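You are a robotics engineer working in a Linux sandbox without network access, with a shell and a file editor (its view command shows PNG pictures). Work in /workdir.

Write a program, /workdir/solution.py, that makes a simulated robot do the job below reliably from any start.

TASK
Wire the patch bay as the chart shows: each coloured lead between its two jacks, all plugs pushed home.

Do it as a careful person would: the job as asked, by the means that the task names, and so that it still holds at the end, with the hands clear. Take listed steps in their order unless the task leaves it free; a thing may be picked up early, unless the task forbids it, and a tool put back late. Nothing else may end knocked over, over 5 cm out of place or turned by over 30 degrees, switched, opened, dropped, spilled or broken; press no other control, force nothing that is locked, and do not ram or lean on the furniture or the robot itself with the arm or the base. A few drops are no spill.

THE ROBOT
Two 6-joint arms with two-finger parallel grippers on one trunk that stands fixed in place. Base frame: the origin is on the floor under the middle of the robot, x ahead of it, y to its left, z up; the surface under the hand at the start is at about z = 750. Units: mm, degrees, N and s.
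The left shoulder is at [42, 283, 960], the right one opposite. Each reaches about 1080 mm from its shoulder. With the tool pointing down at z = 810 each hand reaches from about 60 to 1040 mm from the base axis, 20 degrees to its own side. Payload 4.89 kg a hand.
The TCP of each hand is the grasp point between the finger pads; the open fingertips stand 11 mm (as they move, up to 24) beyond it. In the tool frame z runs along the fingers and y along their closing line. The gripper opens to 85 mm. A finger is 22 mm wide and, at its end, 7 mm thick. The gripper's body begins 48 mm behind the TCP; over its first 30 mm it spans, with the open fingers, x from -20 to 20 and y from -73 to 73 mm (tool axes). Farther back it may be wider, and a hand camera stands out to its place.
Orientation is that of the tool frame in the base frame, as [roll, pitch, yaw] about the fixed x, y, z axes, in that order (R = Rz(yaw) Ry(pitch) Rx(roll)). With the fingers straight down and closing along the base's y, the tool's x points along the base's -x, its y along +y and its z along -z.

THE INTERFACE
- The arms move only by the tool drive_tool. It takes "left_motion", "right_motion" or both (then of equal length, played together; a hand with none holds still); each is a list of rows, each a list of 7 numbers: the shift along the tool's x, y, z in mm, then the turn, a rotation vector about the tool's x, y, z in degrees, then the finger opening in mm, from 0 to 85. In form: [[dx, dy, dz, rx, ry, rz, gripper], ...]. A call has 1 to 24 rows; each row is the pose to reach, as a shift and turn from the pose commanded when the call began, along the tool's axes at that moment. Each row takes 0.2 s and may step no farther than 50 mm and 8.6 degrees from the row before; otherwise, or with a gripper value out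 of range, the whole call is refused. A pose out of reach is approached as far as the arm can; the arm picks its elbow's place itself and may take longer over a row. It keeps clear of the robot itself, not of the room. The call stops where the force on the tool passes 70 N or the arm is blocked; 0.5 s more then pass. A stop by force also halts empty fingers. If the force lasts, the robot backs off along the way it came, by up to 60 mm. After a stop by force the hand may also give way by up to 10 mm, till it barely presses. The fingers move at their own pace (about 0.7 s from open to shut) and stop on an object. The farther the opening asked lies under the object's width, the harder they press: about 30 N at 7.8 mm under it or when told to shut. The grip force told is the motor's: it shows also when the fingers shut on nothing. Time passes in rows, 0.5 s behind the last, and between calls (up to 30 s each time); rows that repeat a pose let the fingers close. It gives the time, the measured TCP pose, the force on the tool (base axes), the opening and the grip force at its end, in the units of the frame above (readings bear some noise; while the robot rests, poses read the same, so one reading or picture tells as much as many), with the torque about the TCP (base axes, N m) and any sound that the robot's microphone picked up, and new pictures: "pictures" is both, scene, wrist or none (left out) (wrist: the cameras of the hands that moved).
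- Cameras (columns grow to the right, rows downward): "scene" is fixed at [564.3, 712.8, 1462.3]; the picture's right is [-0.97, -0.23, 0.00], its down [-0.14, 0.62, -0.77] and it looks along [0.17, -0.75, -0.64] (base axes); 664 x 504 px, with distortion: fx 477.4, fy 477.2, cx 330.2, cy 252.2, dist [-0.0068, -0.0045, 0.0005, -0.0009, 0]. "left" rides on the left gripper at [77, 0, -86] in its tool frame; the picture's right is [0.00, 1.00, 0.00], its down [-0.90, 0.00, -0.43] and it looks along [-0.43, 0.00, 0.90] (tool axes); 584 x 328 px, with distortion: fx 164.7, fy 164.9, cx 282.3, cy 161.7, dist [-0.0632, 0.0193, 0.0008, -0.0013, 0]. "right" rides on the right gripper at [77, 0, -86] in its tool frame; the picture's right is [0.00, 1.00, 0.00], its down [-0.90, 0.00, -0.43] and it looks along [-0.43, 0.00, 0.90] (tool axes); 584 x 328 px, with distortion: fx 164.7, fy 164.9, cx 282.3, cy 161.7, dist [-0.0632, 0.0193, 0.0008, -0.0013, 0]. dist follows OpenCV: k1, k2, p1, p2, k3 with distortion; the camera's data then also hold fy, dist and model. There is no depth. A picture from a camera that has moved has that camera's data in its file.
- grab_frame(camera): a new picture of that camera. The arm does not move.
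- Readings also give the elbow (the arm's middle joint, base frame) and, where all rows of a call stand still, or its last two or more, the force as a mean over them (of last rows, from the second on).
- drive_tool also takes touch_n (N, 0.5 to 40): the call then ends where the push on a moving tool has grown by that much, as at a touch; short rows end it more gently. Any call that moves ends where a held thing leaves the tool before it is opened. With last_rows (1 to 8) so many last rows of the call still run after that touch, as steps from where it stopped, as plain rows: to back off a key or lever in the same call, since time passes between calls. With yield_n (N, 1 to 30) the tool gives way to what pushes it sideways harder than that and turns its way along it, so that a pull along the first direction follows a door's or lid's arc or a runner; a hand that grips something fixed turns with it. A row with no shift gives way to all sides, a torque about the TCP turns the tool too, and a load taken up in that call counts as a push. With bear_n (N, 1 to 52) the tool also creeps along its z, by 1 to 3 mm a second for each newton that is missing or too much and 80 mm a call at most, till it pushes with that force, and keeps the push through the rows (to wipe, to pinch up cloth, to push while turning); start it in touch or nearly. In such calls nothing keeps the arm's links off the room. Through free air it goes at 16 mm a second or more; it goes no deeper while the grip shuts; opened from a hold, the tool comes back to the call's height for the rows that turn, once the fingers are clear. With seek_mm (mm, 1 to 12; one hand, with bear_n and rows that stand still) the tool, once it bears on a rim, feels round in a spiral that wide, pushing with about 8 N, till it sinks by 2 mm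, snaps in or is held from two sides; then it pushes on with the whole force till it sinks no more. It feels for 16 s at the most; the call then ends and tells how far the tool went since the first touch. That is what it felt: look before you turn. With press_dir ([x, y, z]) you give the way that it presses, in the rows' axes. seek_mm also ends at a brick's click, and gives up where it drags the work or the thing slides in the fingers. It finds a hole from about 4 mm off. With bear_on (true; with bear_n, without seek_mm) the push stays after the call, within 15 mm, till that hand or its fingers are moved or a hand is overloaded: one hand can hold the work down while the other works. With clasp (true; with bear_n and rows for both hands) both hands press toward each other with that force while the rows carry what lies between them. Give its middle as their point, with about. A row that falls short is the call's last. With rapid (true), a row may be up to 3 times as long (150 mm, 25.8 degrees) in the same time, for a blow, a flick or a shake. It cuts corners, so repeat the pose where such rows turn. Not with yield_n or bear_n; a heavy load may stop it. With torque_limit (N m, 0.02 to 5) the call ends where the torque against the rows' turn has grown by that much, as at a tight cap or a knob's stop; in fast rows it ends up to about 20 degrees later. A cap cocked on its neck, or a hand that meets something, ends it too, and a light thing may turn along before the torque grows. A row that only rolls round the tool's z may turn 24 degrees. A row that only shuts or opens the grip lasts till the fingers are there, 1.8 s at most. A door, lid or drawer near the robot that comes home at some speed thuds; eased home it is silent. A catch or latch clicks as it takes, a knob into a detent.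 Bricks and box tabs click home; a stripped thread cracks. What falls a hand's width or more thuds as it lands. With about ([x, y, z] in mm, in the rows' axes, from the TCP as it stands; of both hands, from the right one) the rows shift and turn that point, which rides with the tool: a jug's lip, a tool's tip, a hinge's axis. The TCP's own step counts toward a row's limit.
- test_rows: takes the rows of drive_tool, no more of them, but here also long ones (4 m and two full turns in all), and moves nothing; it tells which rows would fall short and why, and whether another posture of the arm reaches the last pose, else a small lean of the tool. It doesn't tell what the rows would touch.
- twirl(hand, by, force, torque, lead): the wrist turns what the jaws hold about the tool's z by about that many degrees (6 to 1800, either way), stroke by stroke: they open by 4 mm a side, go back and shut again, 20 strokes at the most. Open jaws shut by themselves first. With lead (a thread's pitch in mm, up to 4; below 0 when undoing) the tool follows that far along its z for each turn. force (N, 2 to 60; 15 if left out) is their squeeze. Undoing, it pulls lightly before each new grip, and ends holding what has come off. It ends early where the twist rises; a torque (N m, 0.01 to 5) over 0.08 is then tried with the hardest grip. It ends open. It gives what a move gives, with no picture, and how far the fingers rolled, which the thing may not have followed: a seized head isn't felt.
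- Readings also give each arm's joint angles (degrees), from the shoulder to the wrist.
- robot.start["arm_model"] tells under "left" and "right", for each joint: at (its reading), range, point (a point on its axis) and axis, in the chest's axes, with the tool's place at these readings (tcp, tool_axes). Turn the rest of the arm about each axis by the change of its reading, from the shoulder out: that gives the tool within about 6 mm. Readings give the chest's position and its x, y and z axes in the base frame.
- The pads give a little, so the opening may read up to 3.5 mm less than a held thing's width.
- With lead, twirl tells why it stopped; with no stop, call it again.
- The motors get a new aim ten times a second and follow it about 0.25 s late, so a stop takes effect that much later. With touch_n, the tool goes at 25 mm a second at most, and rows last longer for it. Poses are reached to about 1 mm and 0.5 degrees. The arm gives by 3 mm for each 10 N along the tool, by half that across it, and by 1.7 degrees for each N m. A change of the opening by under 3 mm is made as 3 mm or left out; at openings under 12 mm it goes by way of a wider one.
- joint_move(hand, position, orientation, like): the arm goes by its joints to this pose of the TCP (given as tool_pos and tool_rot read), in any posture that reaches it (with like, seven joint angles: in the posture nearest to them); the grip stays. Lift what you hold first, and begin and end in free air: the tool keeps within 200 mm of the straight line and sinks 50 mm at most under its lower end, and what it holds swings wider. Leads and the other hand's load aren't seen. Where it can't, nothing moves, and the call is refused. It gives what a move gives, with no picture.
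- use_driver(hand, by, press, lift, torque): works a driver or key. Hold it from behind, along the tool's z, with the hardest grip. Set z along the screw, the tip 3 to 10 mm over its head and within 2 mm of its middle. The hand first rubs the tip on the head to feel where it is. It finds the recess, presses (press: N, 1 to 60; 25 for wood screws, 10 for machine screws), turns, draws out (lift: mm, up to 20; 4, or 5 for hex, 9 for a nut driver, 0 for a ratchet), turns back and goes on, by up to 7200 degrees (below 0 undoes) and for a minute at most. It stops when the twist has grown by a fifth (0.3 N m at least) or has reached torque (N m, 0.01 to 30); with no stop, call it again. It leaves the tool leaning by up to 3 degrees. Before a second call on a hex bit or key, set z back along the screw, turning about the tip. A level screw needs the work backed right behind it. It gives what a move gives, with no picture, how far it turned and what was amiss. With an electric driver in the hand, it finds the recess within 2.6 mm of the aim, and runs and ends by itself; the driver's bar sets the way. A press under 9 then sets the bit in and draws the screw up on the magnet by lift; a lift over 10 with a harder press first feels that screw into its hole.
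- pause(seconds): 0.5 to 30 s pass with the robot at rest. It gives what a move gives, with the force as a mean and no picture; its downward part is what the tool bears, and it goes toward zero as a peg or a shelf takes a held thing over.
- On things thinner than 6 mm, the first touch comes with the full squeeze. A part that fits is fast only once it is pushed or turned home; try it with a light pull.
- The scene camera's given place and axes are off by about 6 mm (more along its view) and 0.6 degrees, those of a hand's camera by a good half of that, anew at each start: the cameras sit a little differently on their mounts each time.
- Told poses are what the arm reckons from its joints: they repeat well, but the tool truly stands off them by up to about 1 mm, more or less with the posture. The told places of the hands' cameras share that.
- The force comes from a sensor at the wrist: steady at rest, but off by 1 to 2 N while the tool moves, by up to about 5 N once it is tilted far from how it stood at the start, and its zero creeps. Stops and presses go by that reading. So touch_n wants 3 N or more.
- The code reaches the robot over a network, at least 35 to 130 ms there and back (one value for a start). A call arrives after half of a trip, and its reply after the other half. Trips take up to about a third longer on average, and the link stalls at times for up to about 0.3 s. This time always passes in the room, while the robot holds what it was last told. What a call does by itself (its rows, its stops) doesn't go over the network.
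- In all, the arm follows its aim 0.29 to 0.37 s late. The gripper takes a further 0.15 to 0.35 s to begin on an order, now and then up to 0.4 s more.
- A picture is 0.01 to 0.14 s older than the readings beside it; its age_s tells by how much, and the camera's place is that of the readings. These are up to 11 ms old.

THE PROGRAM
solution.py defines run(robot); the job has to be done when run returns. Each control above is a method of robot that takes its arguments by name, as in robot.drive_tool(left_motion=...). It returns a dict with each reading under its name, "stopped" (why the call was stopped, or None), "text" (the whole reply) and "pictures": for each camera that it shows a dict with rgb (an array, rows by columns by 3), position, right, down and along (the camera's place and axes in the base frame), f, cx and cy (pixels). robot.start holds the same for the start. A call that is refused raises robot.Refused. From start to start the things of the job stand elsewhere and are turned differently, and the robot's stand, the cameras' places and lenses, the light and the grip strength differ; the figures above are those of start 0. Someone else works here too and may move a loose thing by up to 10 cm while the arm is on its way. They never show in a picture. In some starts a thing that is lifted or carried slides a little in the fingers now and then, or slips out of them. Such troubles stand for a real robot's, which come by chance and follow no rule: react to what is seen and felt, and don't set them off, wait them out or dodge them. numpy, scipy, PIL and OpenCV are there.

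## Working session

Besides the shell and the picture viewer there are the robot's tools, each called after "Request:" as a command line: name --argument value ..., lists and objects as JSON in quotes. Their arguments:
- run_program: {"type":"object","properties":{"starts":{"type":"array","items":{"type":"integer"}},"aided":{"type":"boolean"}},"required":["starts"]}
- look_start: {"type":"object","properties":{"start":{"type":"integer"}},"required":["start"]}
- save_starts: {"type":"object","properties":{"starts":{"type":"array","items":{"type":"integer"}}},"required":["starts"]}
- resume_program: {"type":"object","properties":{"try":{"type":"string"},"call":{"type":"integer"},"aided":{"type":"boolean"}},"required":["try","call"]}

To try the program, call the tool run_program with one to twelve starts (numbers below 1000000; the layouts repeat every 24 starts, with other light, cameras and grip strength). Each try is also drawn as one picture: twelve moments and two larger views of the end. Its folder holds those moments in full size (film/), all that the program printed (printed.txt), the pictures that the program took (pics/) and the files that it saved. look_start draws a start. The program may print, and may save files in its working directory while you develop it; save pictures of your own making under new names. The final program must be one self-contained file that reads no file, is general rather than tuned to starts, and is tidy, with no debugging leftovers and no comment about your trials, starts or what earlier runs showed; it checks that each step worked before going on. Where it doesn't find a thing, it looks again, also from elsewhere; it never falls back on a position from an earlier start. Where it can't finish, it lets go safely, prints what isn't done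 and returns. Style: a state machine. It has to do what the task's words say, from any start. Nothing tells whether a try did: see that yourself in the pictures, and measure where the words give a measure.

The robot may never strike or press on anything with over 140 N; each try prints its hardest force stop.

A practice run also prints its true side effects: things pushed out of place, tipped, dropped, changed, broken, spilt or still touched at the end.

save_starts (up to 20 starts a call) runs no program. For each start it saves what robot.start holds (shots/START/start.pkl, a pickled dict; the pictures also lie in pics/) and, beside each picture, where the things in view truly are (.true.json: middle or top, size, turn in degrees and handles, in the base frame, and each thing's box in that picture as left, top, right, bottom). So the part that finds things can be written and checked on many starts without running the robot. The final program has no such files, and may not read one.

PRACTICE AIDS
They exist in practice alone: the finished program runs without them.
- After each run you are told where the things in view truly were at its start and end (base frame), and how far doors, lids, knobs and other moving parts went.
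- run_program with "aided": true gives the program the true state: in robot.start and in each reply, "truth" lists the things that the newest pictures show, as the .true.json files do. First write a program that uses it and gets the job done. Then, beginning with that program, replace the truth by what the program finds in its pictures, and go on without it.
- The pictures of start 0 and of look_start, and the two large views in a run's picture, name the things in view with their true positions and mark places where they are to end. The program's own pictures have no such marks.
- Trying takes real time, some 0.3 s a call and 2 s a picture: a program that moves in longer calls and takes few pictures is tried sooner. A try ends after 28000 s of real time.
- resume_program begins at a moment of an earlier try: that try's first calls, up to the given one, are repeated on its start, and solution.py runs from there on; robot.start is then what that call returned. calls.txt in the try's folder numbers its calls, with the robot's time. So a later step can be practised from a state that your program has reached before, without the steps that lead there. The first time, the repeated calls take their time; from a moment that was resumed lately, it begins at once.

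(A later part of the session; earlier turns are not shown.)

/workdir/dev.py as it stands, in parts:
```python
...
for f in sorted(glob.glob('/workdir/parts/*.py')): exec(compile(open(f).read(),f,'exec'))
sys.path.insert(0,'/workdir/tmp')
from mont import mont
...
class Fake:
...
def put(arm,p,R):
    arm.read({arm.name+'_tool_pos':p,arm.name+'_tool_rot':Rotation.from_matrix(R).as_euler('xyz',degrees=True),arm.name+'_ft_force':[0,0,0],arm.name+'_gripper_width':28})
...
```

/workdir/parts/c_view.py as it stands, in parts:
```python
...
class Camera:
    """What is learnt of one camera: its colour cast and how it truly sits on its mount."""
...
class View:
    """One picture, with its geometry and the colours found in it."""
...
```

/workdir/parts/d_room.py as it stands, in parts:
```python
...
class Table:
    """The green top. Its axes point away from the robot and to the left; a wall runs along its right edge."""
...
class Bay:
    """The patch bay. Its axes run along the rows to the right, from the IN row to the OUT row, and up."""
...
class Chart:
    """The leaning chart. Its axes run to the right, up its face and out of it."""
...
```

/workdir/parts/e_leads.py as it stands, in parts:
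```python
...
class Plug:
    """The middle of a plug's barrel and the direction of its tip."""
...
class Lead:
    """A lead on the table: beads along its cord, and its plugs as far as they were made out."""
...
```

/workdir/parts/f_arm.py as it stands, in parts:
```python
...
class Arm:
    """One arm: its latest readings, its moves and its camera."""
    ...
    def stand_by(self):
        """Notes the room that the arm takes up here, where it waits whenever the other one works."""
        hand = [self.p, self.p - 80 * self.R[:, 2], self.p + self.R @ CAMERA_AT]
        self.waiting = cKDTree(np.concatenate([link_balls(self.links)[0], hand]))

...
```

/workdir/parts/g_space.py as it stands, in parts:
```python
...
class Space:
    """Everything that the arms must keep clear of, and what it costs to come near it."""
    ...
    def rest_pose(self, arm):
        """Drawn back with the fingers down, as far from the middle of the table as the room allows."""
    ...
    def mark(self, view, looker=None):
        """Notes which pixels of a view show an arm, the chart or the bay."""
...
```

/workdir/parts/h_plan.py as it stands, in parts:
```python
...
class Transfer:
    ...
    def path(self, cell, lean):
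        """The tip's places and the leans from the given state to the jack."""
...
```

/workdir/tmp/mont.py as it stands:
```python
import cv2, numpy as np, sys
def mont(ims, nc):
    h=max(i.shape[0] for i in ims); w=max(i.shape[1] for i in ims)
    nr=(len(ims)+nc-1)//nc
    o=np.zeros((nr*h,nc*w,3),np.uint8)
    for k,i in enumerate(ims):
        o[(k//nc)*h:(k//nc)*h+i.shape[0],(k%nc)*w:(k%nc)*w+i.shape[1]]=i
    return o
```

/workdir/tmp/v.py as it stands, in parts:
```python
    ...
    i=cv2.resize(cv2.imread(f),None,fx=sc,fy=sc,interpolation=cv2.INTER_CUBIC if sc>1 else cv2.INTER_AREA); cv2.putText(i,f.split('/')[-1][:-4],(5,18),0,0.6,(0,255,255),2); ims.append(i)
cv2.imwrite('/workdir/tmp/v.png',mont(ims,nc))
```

```bash
cd /workdir && head -150 runs/010_start14/log.txt | cut -c1-220
```

```text
[   0.0 c0 p0] STATE survey None
[   0.0 c1 p1]    fixtures: bay [ 853. -123.  802.] -85.1 0.072
[   0.0 c1 p1]    fixtures: chart [1022. -145.  750.] -96.1 0.709
[   2.6 c2 p1]     route left (0, 1) [[1.9, 0.0]]
[   8.2 c4 p1]     route right (0, 14, 1) [[0.6, 0.0], [0.4, 0.0]]
[  11.0 c6 p2]    fixtures: bay [ 853. -123.  802.] -85.1 0.071
[  11.0 c6 p2]    fixtures: chart [1022. -145.  750.] -96.1 0.71
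[  11.0 c6 p2] {'red': [(0, 0), (1, 1)], 'blue': [(0, 1), (1, 0)], 'yellow': [(0, 2), (1, 3)], 'green': [(0, 3), (1, 5)], 'white': [(0, 4), (1, 4)], 'purple': [(0, 6), (1, 7)], 'orange': [(0, 7), (1, 6)]}
[  11.0 c6 p2] STATE calibrate None
[  11.0 c6 p2]    look_at right [3.5] [ 863. -126.  901.]
[  11.0 c6 p2]     route right (0, 1) [[2.1, 0.0]]
[  15.4 c8 p3]    calibrate right 14 [ 846.8 -118.4  802. ] -85.71 [-0.03  3.38 -2.33 -0.14 -0.01 -0.02]
[  15.4 c8 p3]    look_at right [4.6] [ 824. -155.  889.]
[  15.4 c8 p3]     route right (0, 1) [[1.7, 0.0]]
[  21.1 c10 p4]    calibrate right 27 [ 843.2 -118.6  802. ] -85.76 [-0.1   1.35 -5.22 -0.13 -0.04  0.  ]
[  21.1 c10 p4]    look_at right [6.1] [786. -62. 960.]
[  21.1 c10 p4]     route right (0, 1) [[0.6, 0.0]]
[  23.9 c12 p5]    calibrate right 39 [ 843.2 -118.7  802. ] -85.71 [-0.21  1.48 -5.35 -0.11  0.02 -0.04]
[  23.9 c12 p5]    look_at right [7.2] [ 904. -172.  861.]
[  23.9 c12 p5]     route right (0, 1) [[1.4, 0.0]]
[  29.5 c14 p6]    calibrate right 51 [ 843.2 -118.7  802. ] -85.58 [-0.22  1.14 -5.55 -0.22  0.07 -0.12]
[  29.5 c14 p6]    look_at right [11.0] [870. -80. 889.]
[  29.5 c14 p6]     route right (0, 9, 1) [[0.8, 0.0], [0.2, 0.0]]
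[  34.0 c16 p7]    calibrate right 66 [ 843.2 -118.6  802. ] -85.62 [-0.24  1.07 -5.51 -0.23  0.07 -0.07]
[  34.0 c16 p7]    look_at left [3.7] [870. -74. 889.]
[  34.0 c16 p7]     route right (0, 1) [[2.2, 0.0]]
[  39.9 c17 p7]     route left (0, 1) [[3.5, 0.0]]
[  46.6 c20 p8]    calibrate left 14 [ 850.6 -119.   802. ] -85.68 [-2.39  3.63 -3.44  0.13  0.05 -0.04]
[  46.6 c20 p8]    look_at left [5.4] [ 851. -120.  901.]
[  46.6 c20 p8]     route left (0, 1) [[0.4, 0.0]]
[  48.7 c22 p9]    calibrate left 29 [ 845.6 -117.2  802. ] -85.81 [-0.94  1.35 -7.41  0.34 -0.01 -0.03]
[  48.7 c22 p9]    look_at left [6.4] [823. -64. 921.]
[  48.7 c22 p9]     route left (0, 1) [[1.9, 0.0]]
[  56.0 c25 p10]    calibrate left 44 [ 844.7 -117.6  802. ] -85.77 [-1.33  0.74 -8.18  0.32  0.03 -0.06]
[  56.0 c25 p10]    look_at left [7.0] [ 783. -122.  876.]
[  56.0 c25 p10]     route left (0, 1) [[0.8, 0.1]]
[  59.3 c27 p11]    calibrate left 60 [ 844.7 -117.6  802. ] -85.82 [-1.14  0.79 -8.19  0.35 -0.02 -0.03]
[  59.3 c27 p11]    look_at left [12.2] [772. -56. 892.]
[  59.3 c27 p11]     route left (0, 1) [[0.5, 0.0]]
[  62.9 c29 p12]    calibrate left 74 [ 844.7 -117.6  802. ] -85.78 [-1.11  0.76 -8.3   0.33 -0.   -0.06]
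[  62.9 c29 p12]     route left (0, 1) [[3.2, 0.0]]
[  71.7 c32 p13]    align [-9.  5.  0.] 0.097
[  71.7 c32 p13] STATE choose_lead None
[  71.7 c33 p14]    fixtures: bay [ 845. -117.  802.] -85.1 0.073
[  71.7 c33 p14]    fixtures: chart [1013. -139.  750.] -96.1 0.703
[  71.7 c33 p14] STATE find_lead red
[  71.7 c33 p14]    look_at left [4.4, 4.5] [685. 211. 885.]
[  71.7 c33 p14]     route left (0, 1) [[2.0, 0.0]]
[  76.4 c35 p15]    look_at left [4.8] [726. 138. 820.]
[  76.4 c35 p15]     route left (0, 1) [[0.6, 0.0]]
[  79.1 c37 p16]    look_at left [5.3] [659. 204. 844.]
[  79.1 c37 p16]     route left (0, 1) [[1.2, 0.0]]
[  83.8 c39 p17] STATE plan_lead red
[  83.8 c39 p17]   direct 1000.0 least 1.7 None None None
[  83.8 c39 p17]   move 3.6
[  83.8 c39 p17] STATE move_lead red
[  83.8 c39 p17]   grasp left plug 58 True 1.9 [681. 186. 757.] to [650.  69. 778.]
[  83.8 c39 p17]     route left (0, 1) [[2.7, 0.0]]
[  94.9 c42 p18]    last look [-0.7 -2.9  0. ] 0.6 0.95 | TRUE along -2.4 off [ 0.2 -0.  -0. ] ang 0.2
[ 101.9 c46 p18]    width 13.7 28.4 [ 0.8 -0.4 -0.6] [-3.6 -0.9  1.9]
[ 105.4 c48 p18]     route left (0, 2, 14, 1) [[0.2, 0.0], [2.3, 0.0], [0.8, 0.0]]
[ 126.5 c56 p19] STATE find_lead red
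[ 126.5 c56 p19]    look_at left [4.9, 5.4] [658. 132. 909.]
[ 126.5 c56 p19]     route left (0, 1) [[0.4, 0.0]]
[ 128.3 c58 p20]    look_at left [5.0] [656. 142. 856.]
[ 128.3 c58 p20]     route left (0, 1) [[1.1, 0.0]]
[ 132.4 c60 p21]    look_at left [6.3] [675. 150. 857.]
[ 132.4 c60 p21]     route left (0, 9, 1) [[1.6, 0.0], [0.2, 0.0]]
[ 138.8 c62 p22] STATE plan_lead red
[ 138.8 c62 p22]   direct 2.7 least 1.7 ('left', 35.0, 0.8, array([ 0. , -0.1, -1. ])) (0, 0) 105.0
[ 138.8 c62 p22] STATE take_first red
[ 138.8 c62 p22]     route left (0, 9, 1) [[2.2, 0.0], [0.2, 0.0]]
[ 148.2 c65 p23]    last look [ 0.  0. -0.] 0.2 0.98 | TRUE along -0.9 off [-0.9 -0.1  0.8] ang 11.1
[ 154.1 c68 p23]    width 14.0 27.9 [-0.4  0.6 -0.2] [-7.7 -1.4  3.7]
[ 157.5 c71 p24]     route left (0, 2, 1) [[0.3, 0.1], [1.9, 0.0]]
[ 166.7 c73 p24] STATE seat_plug red
[ 166.7 c74 p25]    bay 7 [-0.3  0.1  0. ] -0.18
[ 170.6 c76 p26]    bay 2 [ 0.2 -0.3  0. ] 0.01
[ 172.7 c78 p26]       seat [0.3 0.2 4.3] F [ 0.1 -0.1  0. ] 
[ 176.0 c80 p26]       seat [-0.2  0.3 -9.7] F [-0.   0.7  4.3] 
[ 177.2 c81 p26]       seat [-0.2  0.3 -9.7] F [-0.1  0.7  4.2] 
[ 178.3 c82 p26]       seat [-0.2  0.3 -9.8] F [-0.   0.7  4.4] 
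[ 179.4 c83 p26]       seat [ -0.2   0.1 -10.4] F [0.3 0.6 5.8] 
[ 179.4 c83 p26]      peck 0 0 10.4
[ 180.6 c84 p26]       seat [ -0.1   0.5 -13.4] F [-0.9 -0.3  3. ] 
[ 181.7 c85 p26]       seat [ -0.    0.3 -15.9] F [ 0.1 -0.   4.6] 
[ 182.9 c86 p26]       seat [ -0.    0.7 -16.7] F [0.3 0.5 7.9] 
[ 184.0 c87 p26]       seat [ -0.1   0.5 -17.4] F [-0.   0.6 10.1] 
[ 185.2 c88 p26]       seat [ -0.1   0.5 -17.5] F [ 0.1  1.  10.6] 
[ 186.4 c89 p26]       seat [  0.    0.7 -18.2] F [ 0.7  2.  14.6] 
[ 187.5 c90 p26]       seat [  0.1   1.1 -24. ] F [-0.6 -0.7  9.2] 
[ 188.7 c91 p26]       seat [  0.1   1.  -26.6] F [0.1 0.6 9. ] 
[ 189.8 c92 p26]     sound ['heard: snap']
[ 189.8 c92 p26]       seat [ -0.    0.9 -28.9] F [ 0.6  1.6 11.7] 
[ 190.9 c93 p26]       seat [  0.    0.9 -28.9] F [-1.4 -2.1  7. ] 
[ 195.5 c96 p27] STATE find_second red
[ 195.5 c96 p27]    look_at left [3.6, 3.7] [769. -28. 868.]
[ 197.3 c97 p27]     route left (0, 2, 13, 1) [[0.2, 0.0], [0.8, 0.0], [0.6, 0.0]]
[ 201.5 c99 p28]    bay 3 [0.3 0.2 0. ] 0.23
[ 201.5 c99 p28]    look_at left [4.6] [892.  75. 868.]
[ 201.5 c99 p28]     route left (0, 6, 15, 1) [[0.9, 0.0], [1.3, 0.0], [2.6, 0.1]]
[ 210.1 c102 p29]    bay 6 [-0.3 -0.   0. ] -0.14
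[ 210.1 c102 p29]    second [[-45.0, 1.0, 28.0, 0.73, 3], [7.0, -20.0, -16.0, 0.55, 21]] TRUE along 2.1 off [0.  0.9 0. ] ang 4.6
[ 210.1 c102 p29]    look_at left [5.0] [760. -11. 866.]
[ 210.1 c102 p29]     route left (0, 8, 12, 1) [[0.9, 0.1], [2.1, 0.0], [0.9, 0.1]]
[ 220.2 c105 p30]    bay 10 [ 0.3 -0.2  0. ] 0.17
[ 220.2 c105 p30]    second [[-45.0, 0.0, 28.0, 0.79, 7]] TRUE along 2.0 off [ 0.3  0.6 -0. ] ang 7.3
[ 220.2 c105 p30] STATE take_second red
[ 220.2 c105 p30]   second plan 1.0 left 35.0 0.0 28.0 leans [-49.0, -49.0, -49.0] [[-0.0, -48.0], [20.0, -64.0], [40.0, -64.0]]
[ 220.2 c105 p30]     route left (0, 3, 15, 1) [[1.3, 0.2], [5145.6, 1031.6], [0.7, 0.3]]
[ 220.2 c105 p30] SETBACK no free way was found
[ 220.2 c105 p30] STATE recover red
[ 220.2 c105 p30] STATE choose_lead red
[ 220.2 c106 p31]    fixtures: bay [ 847. -157.  802.] -85.1 0.044
[ 220.2 c106 p31]    fixtures: chart [1013. -139.  750.] -96.1 0.704
[ 220.2 c106 p31] STATE find_second red
[ 220.2 c106 p31]    look_at left [3.8, 4.1] [761.  50. 866.]
[ 220.2 c106 p31]     route left (0, 6, 10, 1) [[0.7, 0.0], [1.4, 0.0], [0.4, 0.0]]
[ 229.0 c109 p32]    look_at left [4.5] [766. -31. 866.]
[ 229.0 c109 p32]     route left (0, 9, 1) [[0.9, 0.2], [0.2, 0.0]]
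[ 232.1 c111 p33]    bay 2 [2.1 0.3 0. ] -0.15
[ 232.1 c111 p33]    second [[-45.0, 39.0, 28.0, 0.71, 3], [-46.0, 49.0, 34.0, 0.7, 3], [-1.0, 40.0, 1.0, 0.67, 1]] TRUE along 2.4 off [ 0.3  0.5 -0. ] ang 5.0
[ 232.1 c111 p33] STATE take_second red
[ 232.1 c111 p33]   second plan 1.4 left 35.0 0.0 28.0 leans [-50.0, -50.0, -50.0, -50.0, -50.0] [[-40.0, -48.0], [-20.0, -64.0], [-0.0, -64.0], [20.0, -64.0], [40.0, -64.0]]
[ 232.1 c111 p33]     route left (0, 9, 1) [[1.5, 0.0], [0.4, 0.2]]
[ 238.1 c113 p34]    last look [-0.  -0.   0.1] 0.9 0.98 | TRUE along 2.3 off [ 0.3  0.5 -0. ] ang 5.4
[ 243.4 c115 p34]    width 13.7 27.7 [-0.4  0.1 -0.2] [2.3 1.2 0.2]
[ 249.1 c117 p34] STATE seat_plug red
[ 249.1 c118 p35]    bay 4 [-1.6 -0.5  0. ] -0.7
[ 250.2 c120 p36]    bay 4 [ 0.2 -0.3  0. ] -0.01
[ 252.4 c122 p36]       seat [-0.1  0.5  4.1] F [ 0.1  0.5 -0.4] 
[ 255.5 c124 p36]       seat [ 0.6 -0.3 -6.7] F [ 1.2 -0.2  0.2] 
[ 256.7 c125 p36]       seat [ 0.5 -0.2 -7.8] F [0.5 0.1 0.1] 
[ 257.8 c126 p36]       seat [  0.7  -0.2 -10.2] F [0.3 0.  0.1] 
[ 259.0 c127 p36]       seat [  0.7  -0.2 -11.9] F [0.  0.  0.9] 
[ 259.0 c127 p36]      peck 0 0 11.9
[ 260.1 c128 p36]       seat [  0.8  -0.2 -13. ] F [ 0.2 -0.6  3.4] 
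[ 261.2 c129 p36]       seat [  0.8  -0.1 -14.4] F [ 0.8 -1.7  5.8] 
[ 262.4 c130 p36]       seat [  0.8  -0.2 -18.5] F [ 0.7 -0.3  2.8] 
[ 263.5 c131 p36]       seat [  0.9  -0.1 -19.9] F [ 0.4 -0.7  5.4] 
[ 264.7 c132 p36]       seat [  0.7  -0.1 -20.7] F [ 0.9 -1.5  8.5] 
[ 265.8 c133 p36]       seat [  0.6  -0.2 -21.1] F [ 0.4  2.1 10.3] 
[ 267.0 c134 p36]       seat [  0.7  -0.2 -21.3] F [ 0.4 -1.1 11.1] 
[ 268.1 c135 p36]       seat [  0.7  -0.1 -22. ] F [ 0.7 -2.7 15.3] 
[ 269.2 c136 p36]       seat [  0.6   0.1 -28.2] F [-0.8  1.8  8.7] 
[ 270.4 c137 p36]     sound ['heard: snap']
[ 270.4 c137 p36]       seat [  0.7  -0.1 -31.1] F [-1.6  1.3  9.5] 
[ 271.5 c138 p36]       seat [  0.7  -0.1 -31.2] F [-0.3 -0.1  6.3] 
[ 275.7 c141 p37] STATE choose_lead red
[ 275.7 c142 p38]    fixtures: bay [ 843. -117.  802.] -85.1 0.035
```

View /workdir/runs/010_start14/film.png

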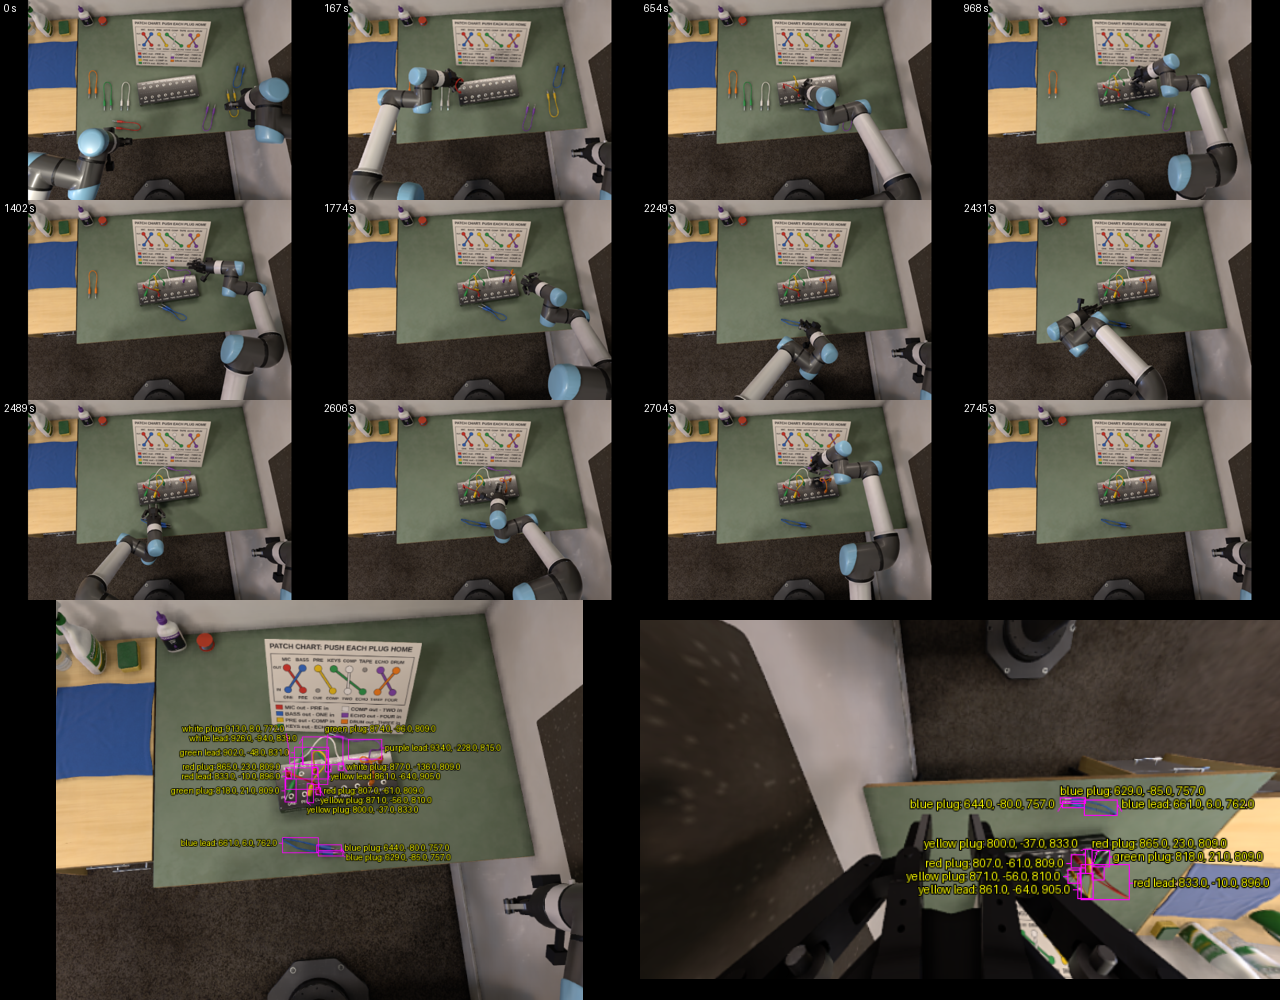

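```bash
cd /workdir && cat > tmp/lg <<'E'
#!/bin/bash
# lg RUN from to
f=$(ls -d /workdir/runs/$1*|head -1)/log.txt
grep -v -E "      seat|  route |look_at|fixtures: chart|STATE (choose|recover|plan_lead|seat_plug)|   bay |calibrate |sound \['heard: snap" $f | awk -F'[][ ]+' -v a=${2:-0} -v b=${3:-99999} '$2>=a && $2<=b' | cut -c1-${4:-190} | sed 's/  */ /g'
E
chmod +x tmp/lg; tmp/lg 010_start14 275 1250
```

```text
[ 275.7 c142 p38] fixtures: bay [ 843. -117. 802.] -85.1 0.035
[ 275.7 c142 p38] STATE find_lead blue
[ 297.5 c151 p41] direct 1000.0 least 6.4 None None None
[ 297.5 c151 p41] move 11.3
[ 297.5 c151 p41] STATE move_lead blue
[ 297.5 c151 p41] grasp right cord 42 False 3.6 [ 833. -561. 777.] to [ 683. -229. 789.]
[ 309.1 c157 p42] width 3.6 28.1 [-0.8 0.5 -0.5] [-2. -0.4 2.7]
[ 335.7 c167 p43] STATE find_lead blue
[ 349.1 c174 p46] direct 1000.0 least 6.4 None None None
[ 349.1 c174 p46] move inf
[ 349.1 c174 p46] SETBACK the lead cannot be taken hold of
[ 349.1 c175 p47] fixtures: bay [ 845. -117. 802.] -85.1 0.052
[ 349.1 c175 p47] STATE find_lead blue
[ 361.7 c181 p50] direct 1000.0 least 6.4 None None None
[ 361.7 c181 p50] move inf
[ 361.7 c181 p50] SETBACK the lead cannot be taken hold of
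[ 361.7 c182 p51] fixtures: bay [ 845. -117. 802.] -85.1 0.068
[ 361.7 c182 p51] STATE find_lead blue
[ 381.6 c189 p54] direct 1000.0 least 6.4 None None None
[ 381.6 c189 p54] move inf
[ 381.6 c189 p54] SETBACK the lead cannot be taken hold of
[ 381.6 c190 p55] fixtures: bay [ 845. -117. 802.] -85.1 0.068
[ 381.6 c190 p55] STATE find_lead blue
[ 397.5 c196 p58] direct 1000.0 least 6.4 None None None
[ 397.5 c196 p58] move inf
[ 397.5 c196 p58] SETBACK the lead cannot be taken hold of
[ 397.5 c197 p59] fixtures: bay [ 845. -117. 802.] -85.1 0.051
[ 397.5 c197 p59] STATE find_lead blue
[ 408.8 c203 p62] direct 1000.0 least 6.4 None None None
[ 408.8 c203 p62] move inf
[ 408.8 c203 p62] SETBACK the lead cannot be taken hold of
[ 408.8 c204 p63] fixtures: bay [ 845. -117. 802.] -85.1 0.068
[ 408.8 c204 p63] STATE find_lead yellow
[ 423.6 c211 p66] direct 1000.0 least 1.7 None None None
[ 423.6 c211 p66] move inf
[ 423.6 c211 p66] SETBACK the lead cannot be taken hold of
[ 423.6 c212 p67] fixtures: bay [ 845. -117. 802.] -85.1 0.068
[ 423.6 c212 p67] STATE find_lead yellow
[ 452.6 c220 p70] direct 1000.0 least 1.7 None None None
[ 452.6 c220 p70] move inf
[ 452.6 c220 p70] SETBACK the lead cannot be taken hold of
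[ 452.6 c221 p71] fixtures: bay [ 843. -117. 802.] -85.1 0.054
[ 452.6 c221 p71] STATE find_lead yellow
[ 469.4 c228 p74] direct 1000.0 least 1.7 None None None
[ 469.4 c228 p74] move 11.9
[ 469.4 c228 p74] STATE move_lead yellow
[ 469.4 c228 p74] grasp right cord 42 False 6.1 [ 669. -486. 755.] to [647. -37. 777.]
[ 478.8 c232 p75] width 3.6 27.7 [-0. 0.1 -0.2] [0.8 0.5 0.9]
[ 499.1 c241 p76] STATE find_lead yellow
[ 508.9 c247 p79] direct 1000.0 least 1.7 None None None
[ 508.9 c247 p79] move 5.3
[ 508.9 c247 p79] STATE move_lead yellow
[ 508.9 c247 p79] grasp left cord 70 False 3.4 [653. 11. 762.] to [684. 39. 779.]
[ 527.2 c254 p80] width 3.9 27.5 [-0.6 0.4 -0.1] [0.8 0. 1. ]
[ 540.9 c262 p81] STATE find_lead yellow
[ 551.5 c268 p84] direct 4.1 least 1.7 ('right', 35.0, 2.3, array([ 0., 0., -1.])) (0, 2) 285.0
[ 551.5 c268 p84] STATE take_first yellow
[ 562.1 c271 p85] last look [-2.2 -0.1 0. ] 0.4 0.91 | TRUE along 2.6 off [-0.3 -0.4 0. ] ang 1.0
[ 568.9 c275 p85] width 14.0 27.4 [-0.1 0.8 0.8] [ 1. -0.5 -1.1]
[ 598.4 c292 p88] peck 0 0 10.9
[ 617.4 c308 p89] STATE find_second yellow
[ 630.3 c314 p91] second [[-40.0, 0.0, 25.0, 0.87, 18]] TRUE along 1.4 off [0.2 1.6 0. ] ang 15.5
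[ 641.4 c317 p92] second [[-40.0, -0.0, 25.0, 0.71, 19]] TRUE along 1.7 off [0.2 1.2 0. ] ang 16.1
[ 641.4 c317 p92] STATE take_second yellow
[ 641.4 c317 p92] second plan 1.0 right 35.0 0.0 28.0 leans [-19.0, -19.0, -19.0] [[-0.0, -48.0], [20.0, -48.0], [40.0, -64.0]]
[ 646.4 c319 p93] last look [0.1 0.1 0.1] 2.9 0.77 | TRUE along 1.6 off [0.3 1.3 0.1] ang 17.5
[ 649.4 c320 p93] creep stop stopped in row 6 (right hand): the force on the tool changed by as much as was asked; the [-1.9 -1.2 4.1] [817. -68. 880.]
[ 650.9 c321 p93] creep stop stopped in row 3 (right hand): the force on the tool changed by as much as was asked; the [-1.3 1. 2.2] [817. -68. 876.]
[ 652.5 c322 p93] creep stop stopped in row 3 (right hand): the force on the tool changed by as much as was asked; the [-1.6 0.5 1.2] [818. -68. 874.]
[ 652.5 c322 p93] SETBACK stopped in row 3 (right hand): the force on the tool changed by as much as was asked; the commanded pose now lies on the row's line, as far along as the tool got
[ 654.4 c324 p94] fixtures: bay [ 845. -117. 802.] -85.1 0.023
[ 654.4 c324 p94] STATE find_second yellow
[ 665.5 c329 p96] second [[-38.0, 5.0, 24.0, 0.81, 24]] TRUE along 1.2 off [ 0.6 1.7 -0.1] ang 19.0
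[ 673.2 c332 p97] second [[-38.0, 5.0, 24.0, 0.85, 25]] TRUE along 1.3 off [ 0.5 1.8 -0.2] ang 21.0
[ 673.2 c332 p97] STATE take_second yellow
[ 673.2 c332 p97] second plan 1.3 right 35.0 0.0 28.0 leans [-34.0, -34.0, -34.0, -34.0] [[-20.0, -32.0], [0.0, -48.0], [20.0, -64.0], [40.0, -64.0]]
[ 678.5 c334 p98] last look [ 0.2 -0.5 0.1] 0.7 0.57 | TRUE along 1.4 off [ 0.7 1.3 -0. ] ang 21.1
[ 681.4 c335 p98] creep stop stopped in row 6 (right hand): the force on the tool changed by as much as was asked; the [-1.2 0.2 3.8] [818. -58. 882.]
[ 682.8 c336 p98] creep stop stopped in row 3 (right hand): the force on the tool changed by as much as was asked; the [-2. 0.7 1.6] [817. -57. 877.]
[ 684.3 c337 p98] creep stop stopped in row 3 (right hand): the force on the tool changed by as much as was asked; the [-1.6 0.5 0.7] [819. -58. 877.]
[ 684.3 c337 p98] SETBACK stopped in row 3 (right hand): the force on the tool changed by as much as was asked; the commanded pose now lies on the row's line, as far along as the tool got
[ 686.3 c339 p99] fixtures: bay [ 843. -117. 802.] -85.1 0.028
[ 686.3 c339 p99] STATE find_second yellow
[ 694.0 c343 p101] second [[-37.0, 6.0, 23.0, 0.84, 28]] TRUE along 2.0 off [ 1. 2.5 -0.1] ang 22.5
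[ 694.0 c343 p101] STATE take_second yellow
[ 694.0 c343 p101] second plan 1.5 right 35.0 0.2 28.0 leans [-34.0, -34.0, -34.0, -34.0] [[-20.0, -32.0], [-0.0, -48.0], [20.0, -64.0], [40.0, -64.0]]
[ 698.7 c345 p102] last look [-0. -1.3 1. ] 0.7 0.63 | TRUE along 1.4 off [1.2 1.1 0.4] ang 23.0
[ 701.7 c346 p102] creep stop stopped in row 6 (right hand): the force on the tool changed by as much as was asked; the [-0.8 0.2 4. ] [819. -57. 881.]
[ 703.3 c347 p102] creep stop stopped in row 3 (right hand): the force on the tool changed by as much as was asked; the [-2.2 1.3 1.1] [818. -56. 877.]
[ 704.9 c348 p102] creep stop stopped in row 3 (right hand): the force on the tool changed by as much as was asked; the [-1.2 0.1 0.2] [818. -56. 875.]
[ 704.9 c348 p102] SETBACK stopped in row 3 (right hand): the force on the tool changed by as much as was asked; the commanded pose now lies on the row's line, as far along as the tool got
[ 706.8 c350 p103] fixtures: bay [ 843. -117. 802.] -85.1 0.034
[ 706.8 c350 p103] STATE find_lead green
[ 719.8 c356 p106] direct 1000.0 least 2.1 None None None
[ 719.8 c356 p106] move 3.7
[ 719.8 c356 p106] STATE move_lead green
[ 719.8 c356 p106] grasp left plug 58 True 1.1 [800. 234. 757.] to [648. 314. 778.]
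[ 734.1 c360 p107] last look [3.8 1.2 0. ] 0.3 0.87 | TRUE along -4.5 off [ 0. 0.7 -0. ] ang 0.9
[ 739.5 c362 p107] width 13.7 27.7 [ 0. 0.2 -0.1] [-1.1 0.7 0.6]
[ 755.4 c370 p108] STATE find_lead green
[ 766.7 c376 p111] direct 2.6 least 2.1 ('right', 35.0, 0.5, array([ 0., -0., -1.])) (0, 3) 285.0
[ 766.7 c376 p111] STATE take_first green
[ 777.4 c379 p112] last look [-1.4 -1.3 0. ] 0.3 0.92 | TRUE along 0.0 off [-0.7 0. 0. ] ang 0.2
[ 782.2 c381 p112] width 14.0 27.4 [-0.1 0. -0. ] [-0.5 -0.9 -1.5]
[ 811.7 c397 p115] peck 0 0 10.1
[ 829.5 c412 p116] STATE find_second green
[ 839.6 c417 p118] second [[-49.0, 111.0, -6.0, 0.66, 83], [-7.0, -19.0, 19.0, 0.57, 92], [46.0, 113.0, -48.0, 0.55, 156], [85.0, -22.0, -62.0, 0.55, 29]] TRUE along 0.6 off [-0.8 -2.7 1
[ 842.5 c419 p119] second [[-48.0, 111.0, -7.0, 0.74, 82], [-7.0, 14.0, 15.0, 0.39, 96]] TRUE along 0.7 off [-0.5 -2.3 0. ] ang 8.9
[ 842.5 c419 p119] STATE take_second green
[ 842.5 c419 p119] SETBACK the loose plug cannot be brought to its jack
[ 842.5 c420 p120] fixtures: bay [ 843. -117. 802.] -85.1 0.06
[ 842.5 c420 p120] STATE find_second green
[ 850.4 c424 p122] second [[-49.0, 111.0, -5.0, 0.82, 84], [-7.0, 14.0, 16.0, 0.61, 95], [58.0, -110.0, -60.0, 0.5, 62]] TRUE along 0.3 off [-0.7 -2. 1.3] ang 9.3
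[ 850.4 c424 p122] STATE take_second green
[ 850.4 c424 p122] SETBACK the loose plug cannot be brought to its jack
[ 850.4 c425 p123] fixtures: bay [ 843. -117. 802.] -85.1 0.051
[ 850.4 c425 p123] STATE find_second green
[ 857.1 c429 p125] second [[-49.0, 111.0, -6.0, 0.85, 84], [-7.0, 13.0, 16.0, 0.6, 95], [63.0, -119.0, -63.0, 0.53, 64]] TRUE along 0.6 off [-0.7 -2.1 1.3] ang 9.3
[ 857.1 c429 p125] STATE take_second green
[ 857.1 c429 p125] SETBACK the loose plug cannot be brought to its jack
[ 857.1 c430 p126] fixtures: bay [ 843. -117. 802.] -85.1 0.059
[ 857.1 c430 p126] STATE find_second green
[ 864.9 c434 p128] second [[-49.0, 111.0, -6.0, 0.84, 84], [-7.0, 13.0, 15.0, 0.61, 93], [61.0, -111.0, -58.0, 0.54, 68]] TRUE along 0.4 off [-0.6 -1.9 1.2] ang 9.7
[ 864.9 c434 p128] STATE take_second green
[ 864.9 c434 p128] SETBACK the loose plug cannot be brought to its jack
[ 864.9 c435 p129] fixtures: bay [ 843. -117. 802.] -85.1 0.051
[ 864.9 c435 p129] STATE find_second green
[ 871.3 c439 p131] second [[-49.0, 111.0, -6.0, 0.84, 83], [-7.0, 14.0, 17.0, 0.6, 97], [63.0, -119.0, -62.0, 0.54, 66], [49.0, -97.0, -63.0, 0.49, 147]] TRUE along 0.5 off [-0.6 -2.2 0.
[ 871.3 c439 p131] STATE take_second green
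[ 871.3 c439 p131] SETBACK the loose plug cannot be brought to its jack
[ 871.3 c440 p132] fixtures: bay [ 843. -117. 802.] -85.1 0.06
[ 871.3 c440 p132] STATE find_lead white
[ 885.5 c447 p135] direct 1000.0 least 1.5 None None None
[ 885.5 c447 p135] move 2.0
[ 885.5 c447 p135] STATE move_lead white
[ 885.5 c447 p135] grasp left plug 70 False 0.1 [787. 130. 759.] to [701. 262. 779.]
[ 898.1 c450 p136] last look [1. 0.3 0.3] 0.7 0.92 | TRUE along 0.2 off [0.1 1.5 2.5] ang 1.2
[ 903.2 c452 p136] width 13.7 28.0 [ 0.1 0.5 -0.1] [-0.4 -1. 1.5]
[ 918.6 c460 p137] STATE find_lead white
[ 928.2 c466 p140] direct 2.0 least 1.5 ('right', 35.0, 0.5, array([ 0., -0., -1.])) (0, 4) 270.0
[ 928.2 c466 p140] STATE take_first white
[ 939.1 c469 p141] last look [-1.5 -0.7 0. ] 0.2 0.93 | TRUE along 0.7 off [-0.9 0.1 0. ] ang 1.2
[ 945.0 c472 p141] width 14.0 27.9 [-0.4 -0.1 -0.3] [ 0.1 -0.8 -1. ]
[ 974.0 c488 p144] peck 0 0 10.6
[ 991.0 c502 p145] STATE find_second white
[ 998.1 c507 p147] second [[-9.0, -23.0, 20.0, 0.57, 63], [17.0, 50.0, -2.0, 0.56, 124], [35.0, 95.0, 4.0, 0.54, 138], [5.0, 15.0, 10.0, 0.51, 82], [-79.0, -107.0, 19.0, 0.47, 50], [-85.0
[1004.3 c509 p148] second [[75.0, -89.0, -66.0, 0.48, 133], [-82.0, -107.0, -1.0, 0.48, 67], [81.0, -47.0, -44.0, 0.47, 132], [12.0, -17.0, 2.0, 0.45, 127], [36.0, 93.0, -27.0, 0.42, 71]]
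[1012.0 c512 p149] second [[-96.0, 105.0, 10.0, 0.42, 114], [43.0, 114.0, -11.0, 0.36, 91]] TRUE along -12.0 off [-96.4 104.7 -2.1] ang 113.8
[1019.6 c515 p150] second [] []
[1028.0 c518 p151] second [] []
[1028.0 c518 p151] SETBACK the loose plug was not found
[1028.0 c519 p152] fixtures: bay [ 843. -117. 802.] -85.1 0.06
[1028.0 c519 p152] STATE find_second white
[1033.2 c523 p154] second [[51.0, -17.0, -35.0, 0.56, 129], [76.0, -74.0, -64.0, 0.46, 130]] TRUE along 35.7 off [ 49.8 -16.7 0.9] ang 129.8
[1038.4 c525 p155] second [[20.0, 76.0, 20.0, 0.47, 124], [30.0, 110.0, 24.0, 0.39, 83], [-36.0, 39.0, 31.0, 0.39, 139]] TRUE along -20.2 off [19.6 75.2 -0. ] ang 123.5
[1044.5 c527 p156] second [] []
[1048.6 c529 p157] second [] []
[1054.3 c531 p158] second [] []
[1054.3 c531 p158] SETBACK the loose plug was not found
[1054.3 c532 p159] fixtures: bay [ 845. -117. 802.] -85.1 0.05
[1054.3 c532 p159] STATE find_second white
[1064.0 c536 p161] second [[-25.0, 60.0, -9.0, 0.46, 147], [56.0, 79.0, 64.0, 0.44, 79], [-39.0, 54.0, 20.0, 0.43, 141], [-41.0, 118.0, 31.0, 0.4, 171]] TRUE along 8.8 off [-25.2 59.5 -
[1071.1 c539 p162] second [[61.0, 116.0, -42.0, 0.47, 45], [-4.0, 101.0, -3.0, 0.39, 76]] TRUE along -16.8 off [ 5.5 -13.6 -13.7] ang 90.0
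[1075.1 c541 p163] second [] []
[1083.3 c544 p164] second [] []
[1098.1 c548 p165] second [] []
[1098.1 c548 p165] SETBACK the loose plug was not found
[1098.1 c549 p166] fixtures: bay [ 845. -117. 802.] -85.1 0.052
[1098.1 c549 p166] STATE find_second white
[1118.0 c555 p168] second [[52.0, -111.0, -27.0, 0.55, 59], [63.0, -106.0, -26.0, 0.55, 125], [99.0, 113.0, 58.0, 0.5, 75], [81.0, 114.0, 42.0, 0.46, 100]] TRUE along 28.8 off [ 51.8 -11
[1125.7 c558 p169] second [[-10.0, 30.0, 44.0, 0.62, 117], [79.0, 101.0, 43.0, 0.46, 79]] TRUE along -44.5 off [-9.1 29.2 -0.3] ang 117.5
[1130.8 c560 p170] second [[-9.0, 29.0, 44.0, 0.49, 117], [75.0, 96.0, 44.0, 0.38, 94]] TRUE along -44.8 off [-8.9 28.9 -0.3] ang 117.4
[1134.7 c562 p171] second [[-9.0, 28.0, 45.0, 0.37, 115]] TRUE along -45.3 off [-8.3 27.3 -0.3] ang 115.1
[1143.3 c565 p172] second [] []
[1143.3 c565 p172] SETBACK the loose plug was not found
[1143.3 c566 p173] fixtures: bay [ 843. -119. 802.] -86.1 0.034
[1143.3 c566 p173] STATE find_second white
[1152.3 c570 p175] second [[-29.0, 119.0, 20.0, 0.59, 54], [-5.0, 122.0, 65.0, 0.56, 60], [-85.0, -26.0, -2.0, 0.41, 133], [-82.0, -61.0, 2.0, 0.38, 29], [-86.0, -53.0, -7.0, 0.38, 88], [
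[1159.7 c573 p176] second [[-5.0, 122.0, 65.0, 0.44, 60], [-84.0, -71.0, -4.0, 0.42, 99], [-81.0, -65.0, 5.0, 0.36, 24]] TRUE along -30.4 off [-71. -4.4 86.8] ang 60.5
[1163.5 c575 p177] second [[-84.0, -66.0, -3.0, 0.42, 109], [-91.0, 31.0, -16.0, 0.4, 166], [-79.0, -108.0, -12.0, 0.39, 108]] TRUE along 2.1 off [-84.4 -66.3 -1.1] ang 108.5
[1168.5 c577 p178] second [] []
[1174.5 c579 p179] second [] []
[1174.5 c579 p179] SETBACK the loose plug was not found
[1174.5 c580 p180] fixtures: bay [ 843. -119. 802.] -86.1 0.033
[1174.5 c580 p180] STATE find_lead purple
[1188.1 c586 p183] direct 1000.0 least 2.0 None None None
[1188.1 c586 p183] move 4.9
[1188.1 c586 p183] STATE move_lead purple
[1188.1 c586 p183] grasp right plug 70 False 2.0 [ 710. -349. 757.] to [652. 67. 779.]
[1194.5 c588 p184] last look [ 0.8 -0.2 0. ] 0.3 0.91 | -
[1199.8 c590 p184] width 13.7 27.9 [-0.5 0. 0.1] [0.2 1. 0.5]
[1216.3 c598 p185] STATE find_lead purple
[1225.5 c604 p188] direct 4.4 least 2.0 ('right', 45.0, 1.5, array([ 0., -0., -1.])) (0, 6) 240.0
[1225.5 c604 p188] STATE take_first purple
[1231.4 c606 p189] last look [-0.3 -0.9 0. ] 0.0 0.85 | -
[1238.3 c610 p189] width 14.0 27.8 [ 0.1 -0.1 0.3] [-0.8 -0.3 -0.6]
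```

```bash
cd /workdir && cat > tmp/p.py <<'E'
import sys; sys.path.insert(0,'/workdir/tmp')
from mont import *
import glob,os
run=glob.glob('/workdir/runs/'+sys.argv[1]+'*')[0]; nc=int(sys.argv[2]); sc=float(sys.argv[3])
ims=[]
for n in sys.argv[4:]:
    crop=None
    if ':' in n: n,c=n.split(':'); crop=list(map(int,c.split(',')))
    f=f'{run}/d/o{int(n[1:]):03d}.jpg' if n[0]=='o' else f'{run}/d/{int(n):03d}.png'
    if not os.path.exists(f): f=f'{run}/d/{int(n.lstrip("o")):03d}.png'
    i=cv2.imread(f); s=sc
    if crop: i=i[crop[1]:crop[3],crop[0]:crop[2]]; s=sc*min(584/i.shape[1],328/i.shape[0])
    elif i.shape[0]>400: s=sc*.8
    i=cv2.resize(i,None,fx=s,fy=s,interpolation=cv2.INTER_CUBIC if s>1 else cv2.INTER_AREA); cv2.putText(i,n,(5,18),0,0.6,(0,255,255),2); ims.append(i)
cv2.imwrite('/workdir/tmp/v.png',mont(ims,nc))
E
python3 tmp/p.py 010_start14 2 1 113 114 115 116 o117 o118 o119 120:220,150,460,300
```

```text
(no output)
```

View /workdir/tmp/v.png

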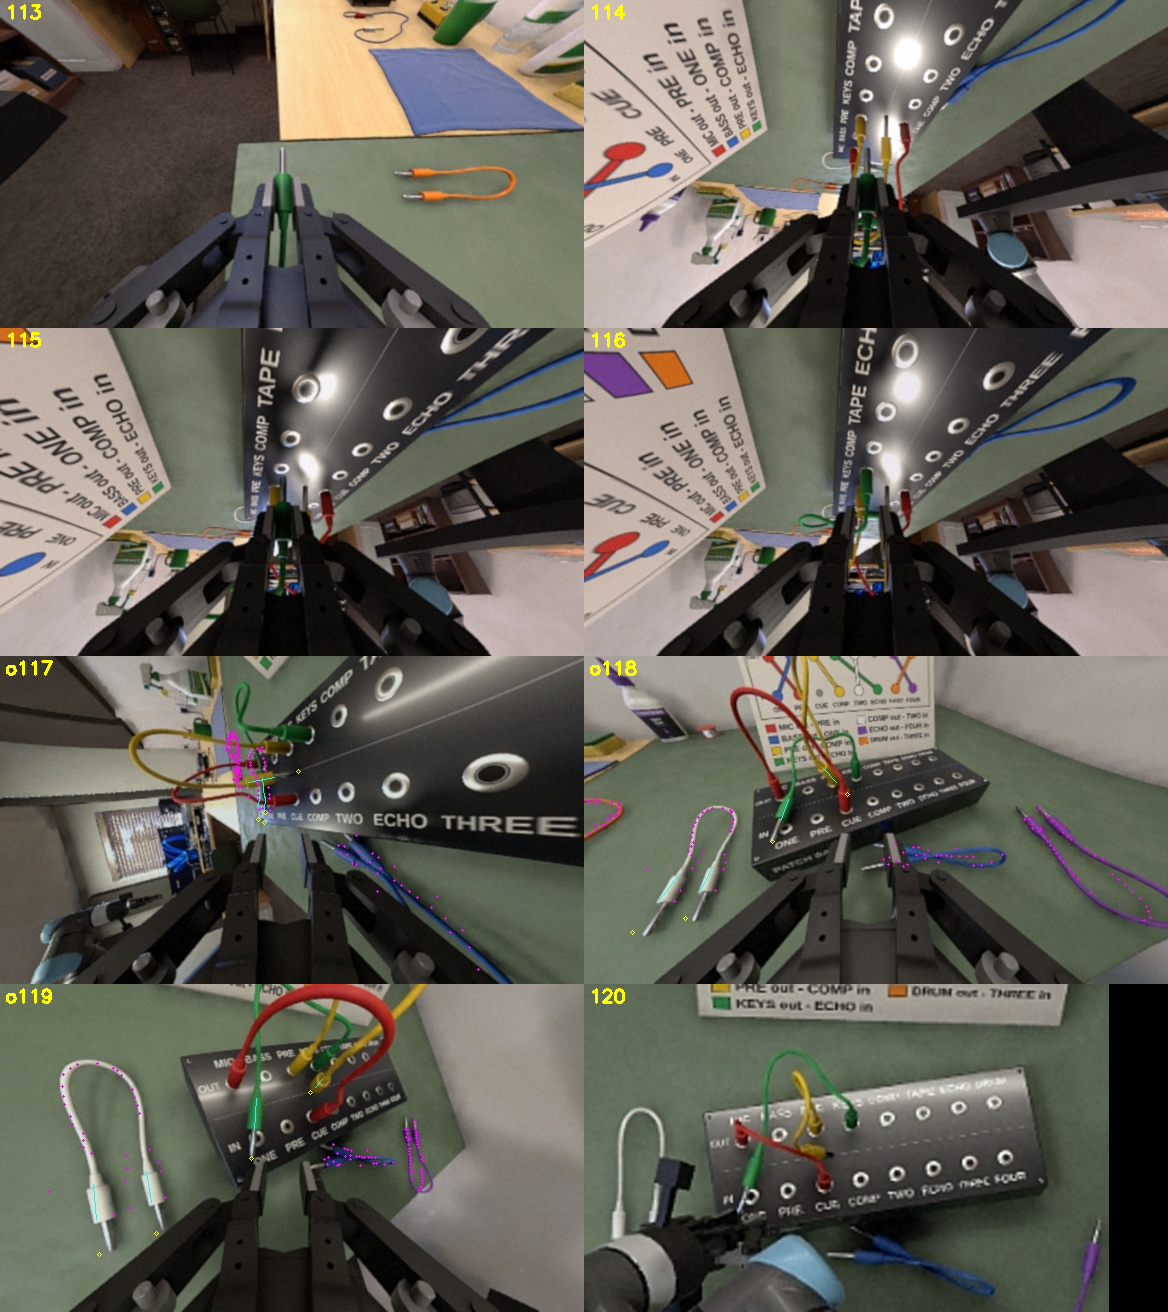

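```bash
cd /workdir && cat >> dev.py <<'E'
def dd(run,n):
    r=glob.glob(f'/workdir/runs/{run}*')[0]; d=pickle.load(open(f'{r}/d/{n:03d}.pkl','rb')); d['rgb']=cv2.imread(f'{r}/d/{n:03d}.png')[...,::-1].copy(); return d
def restore(run,n):
    """space with the state at picture n"""
    d=dd(run,n); s=int(glob.glob(f'/workdir/runs/{run}*')[0].split('start')[-1].split('_')[0])
    st=pickle.load(open(f'/workdir/shots/{s%24}/start.pkl','rb'))
    T=Table.__new__(Table); vars(T).update(d['table'])
    arms=[Arm(Fake(st),k) for k in ('left','right')]; sp=Space(arms,T)
    sp.bay=Bay(*d['bay']); sp.chart=Chart(*d['chart']); sp.seated=d['seated']; sp.loose={c:Plug(*v) for c,v in d['loose'].items()}
    sp.lying={c:Lead(cord,[Plug(*p) for p in ps]) for c,(cord,ps) in d['lying'].items()}
    for _ in range(2):
        for a in arms: put(a,*sp.rest_pose(a)); a.stand_by()
    for a in arms: put(a,*d['arms'][a.name][:2]); a.width=d['arms'][a.name][2]
    return sp
def rview(run,n,sp=None):
    d=dd(run,n); cam=Camera(d['cam'],d); cam.mount=d['mount']; cam.gain=d['gain']; cam.mat_share=2.; cam.mat_level=d['mat_level']
    v=View(cam,d,None if d['cam']=='scene' else d['arms'][d['cam']][2]); v.truth=d['truth']; v.n=n; v.d=d
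    if sp:
        keep=[(a.p,a.R,a.width) for a in sp.arms]
        for a in sp.arms: put(a,*d['arms'][a.name][:2])
        sp.mark(v,next((a for a in sp.arms if a.name==d['cam']),None))
        for a,k in zip(sp.arms,keep): put(a,*k[:2]); a.width=k[2]
    return v
E
cat > tmp/t4.py <<'E'
from dev import *
for c,ns in [('red',(24,25,26,27)),('yellow',(86,87,88,89)),('green',(113,114,115,116,120)),('white',(142,143,144,145,152))]:
    for n in ns:
        d=dd('010_start14',n); B=Bay(*d['bay']); 
        ts=[t for t in d['truth'] if t['name'].startswith(c)]
        print(c,n,[(t['name'][-4:],((np.array(t['centre'])-B.centre)@B.axes).round().tolist(),t.get('tilt'),t.get('size') if 'lead' in t['name'] else '') for t in ts])
print(d['truth'][1])
E
./py tmp/t4.py
```

```text
red 24 [('lead', [-304.0, -193.0, 33.0], None, None), ('plug', [-278.0, -107.0, -34.0], 64, ''), ('plug', [-200.0, -175.0, 68.0], 96, '')]
red 25 [('lead', [-159.0, -9.0, 165.0], None, None), ('plug', [-163.0, 6.0, 57.0], 17, ''), ('plug', [-140.0, 32.0, 111.0], 1, '')]
red 26 [('lead', [-146.0, -3.0, 130.0], None, None), ('plug', [-144.0, -17.0, 37.0], 8, ''), ('plug', [-140.0, 33.0, 44.0], 1, '')]
red 27 [('lead', [-146.0, 21.0, 111.0], None, None), ('plug', [-143.0, -13.0, 37.0], 5, ''), ('plug', [-139.0, 31.0, 7.0], 0, '')]
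yellow 86 [('lead', [-152.0, -131.0, 34.0], None, None), ('plug', [-208.0, -212.0, 65.0], 90, ''), ('plug', [-229.0, -150.0, -35.0], 67, '')]
yellow 87 [('lead', [-50.0, -5.0, 177.0], None, None), ('plug', [-62.0, 31.0, 115.0], 1, ''), ('plug', [-49.0, -5.0, 66.0], 11, '')]
yellow 88 [('lead', [-58.0, 8.0, 133.0], None, None), ('plug', [-60.0, 33.0, 48.0], 0, ''), ('plug', [-53.0, -3.0, 36.0], 12, '')]
yellow 89 [('lead', [-70.0, 21.0, 109.0], None, None), ('plug', [-60.0, 33.0, 8.0], 1, ''), ('plug', [-61.0, -5.0, 34.0], 26, '')]
green 113 [('lead', [-348.0, -156.0, 31.0], None, None), ('plug', [-447.0, -162.0, 65.0], 90, ''), ('plug', [-409.0, -102.0, -36.0], 69, '')]
green 114 [('lead', [-70.0, 65.0, 154.0], None, None), ('plug', [-20.0, 32.0, 113.0], 0, ''), ('plug', [-131.0, -18.0, 127.0], 87, '')]
green 115 [('lead', [-69.0, 66.0, 114.0], None, None), ('plug', [-20.0, 32.0, 45.0], 1, ''), ('plug', [-131.0, -18.0, 127.0], 87, '')]
green 116 [('lead', [-73.0, 65.0, 44.0], None, None), ('plug', [-20.0, 33.0, 7.0], 1, ''), ('plug', [-139.0, -15.0, 8.0], 82, '')]
green 120 [('lead', [-73.0, 65.0, 44.0], None, None), ('plug', [-20.0, 33.0, 7.0], 1, ''), ('plug', [-139.0, -15.0, 8.0], 82, '')]
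white 142 [('lead', [-305.0, -112.0, 30.0], None, None), ('plug', [-407.0, -110.0, 65.0], 90, ''), ('plug', [-355.0, -44.0, -37.0], 70, '')]
white 143 [('lead', [-8.0, 71.0, 100.0], None, None), ('plug', [20.0, 32.0, 114.0], 1, ''), ('plug', [-82.0, 88.0, -19.0], 28, '')]
white 144 [('lead', [-15.0, 82.0, 60.0], None, None), ('plug', [20.0, 33.0, 46.0], 1, ''), ('plug', [-108.0, 78.0, -26.0], 48, '')]
white 145 [('lead', [-16.0, 85.0, 41.0], None, None), ('plug', [20.0, 33.0, 7.0], 1, ''), ('plug', [-114.0, 79.0, -28.0], 53, '')]
white 152 [('lead', [-16.0, 85.0, 41.0], None, None), ('plug', [20.0, 33.0, 7.0], 1, ''), ('plug', [-114.0, 79.0, -28.0], 53, '')]
{'name': 'red plug', 'centre': [808.0, -61.0, 809.0], 'size': [14.0, 14.0, 74.0], 'yaw': -107.0, 'tilt': 0, 'foot_top_z': [772.0, 846.0]}
```

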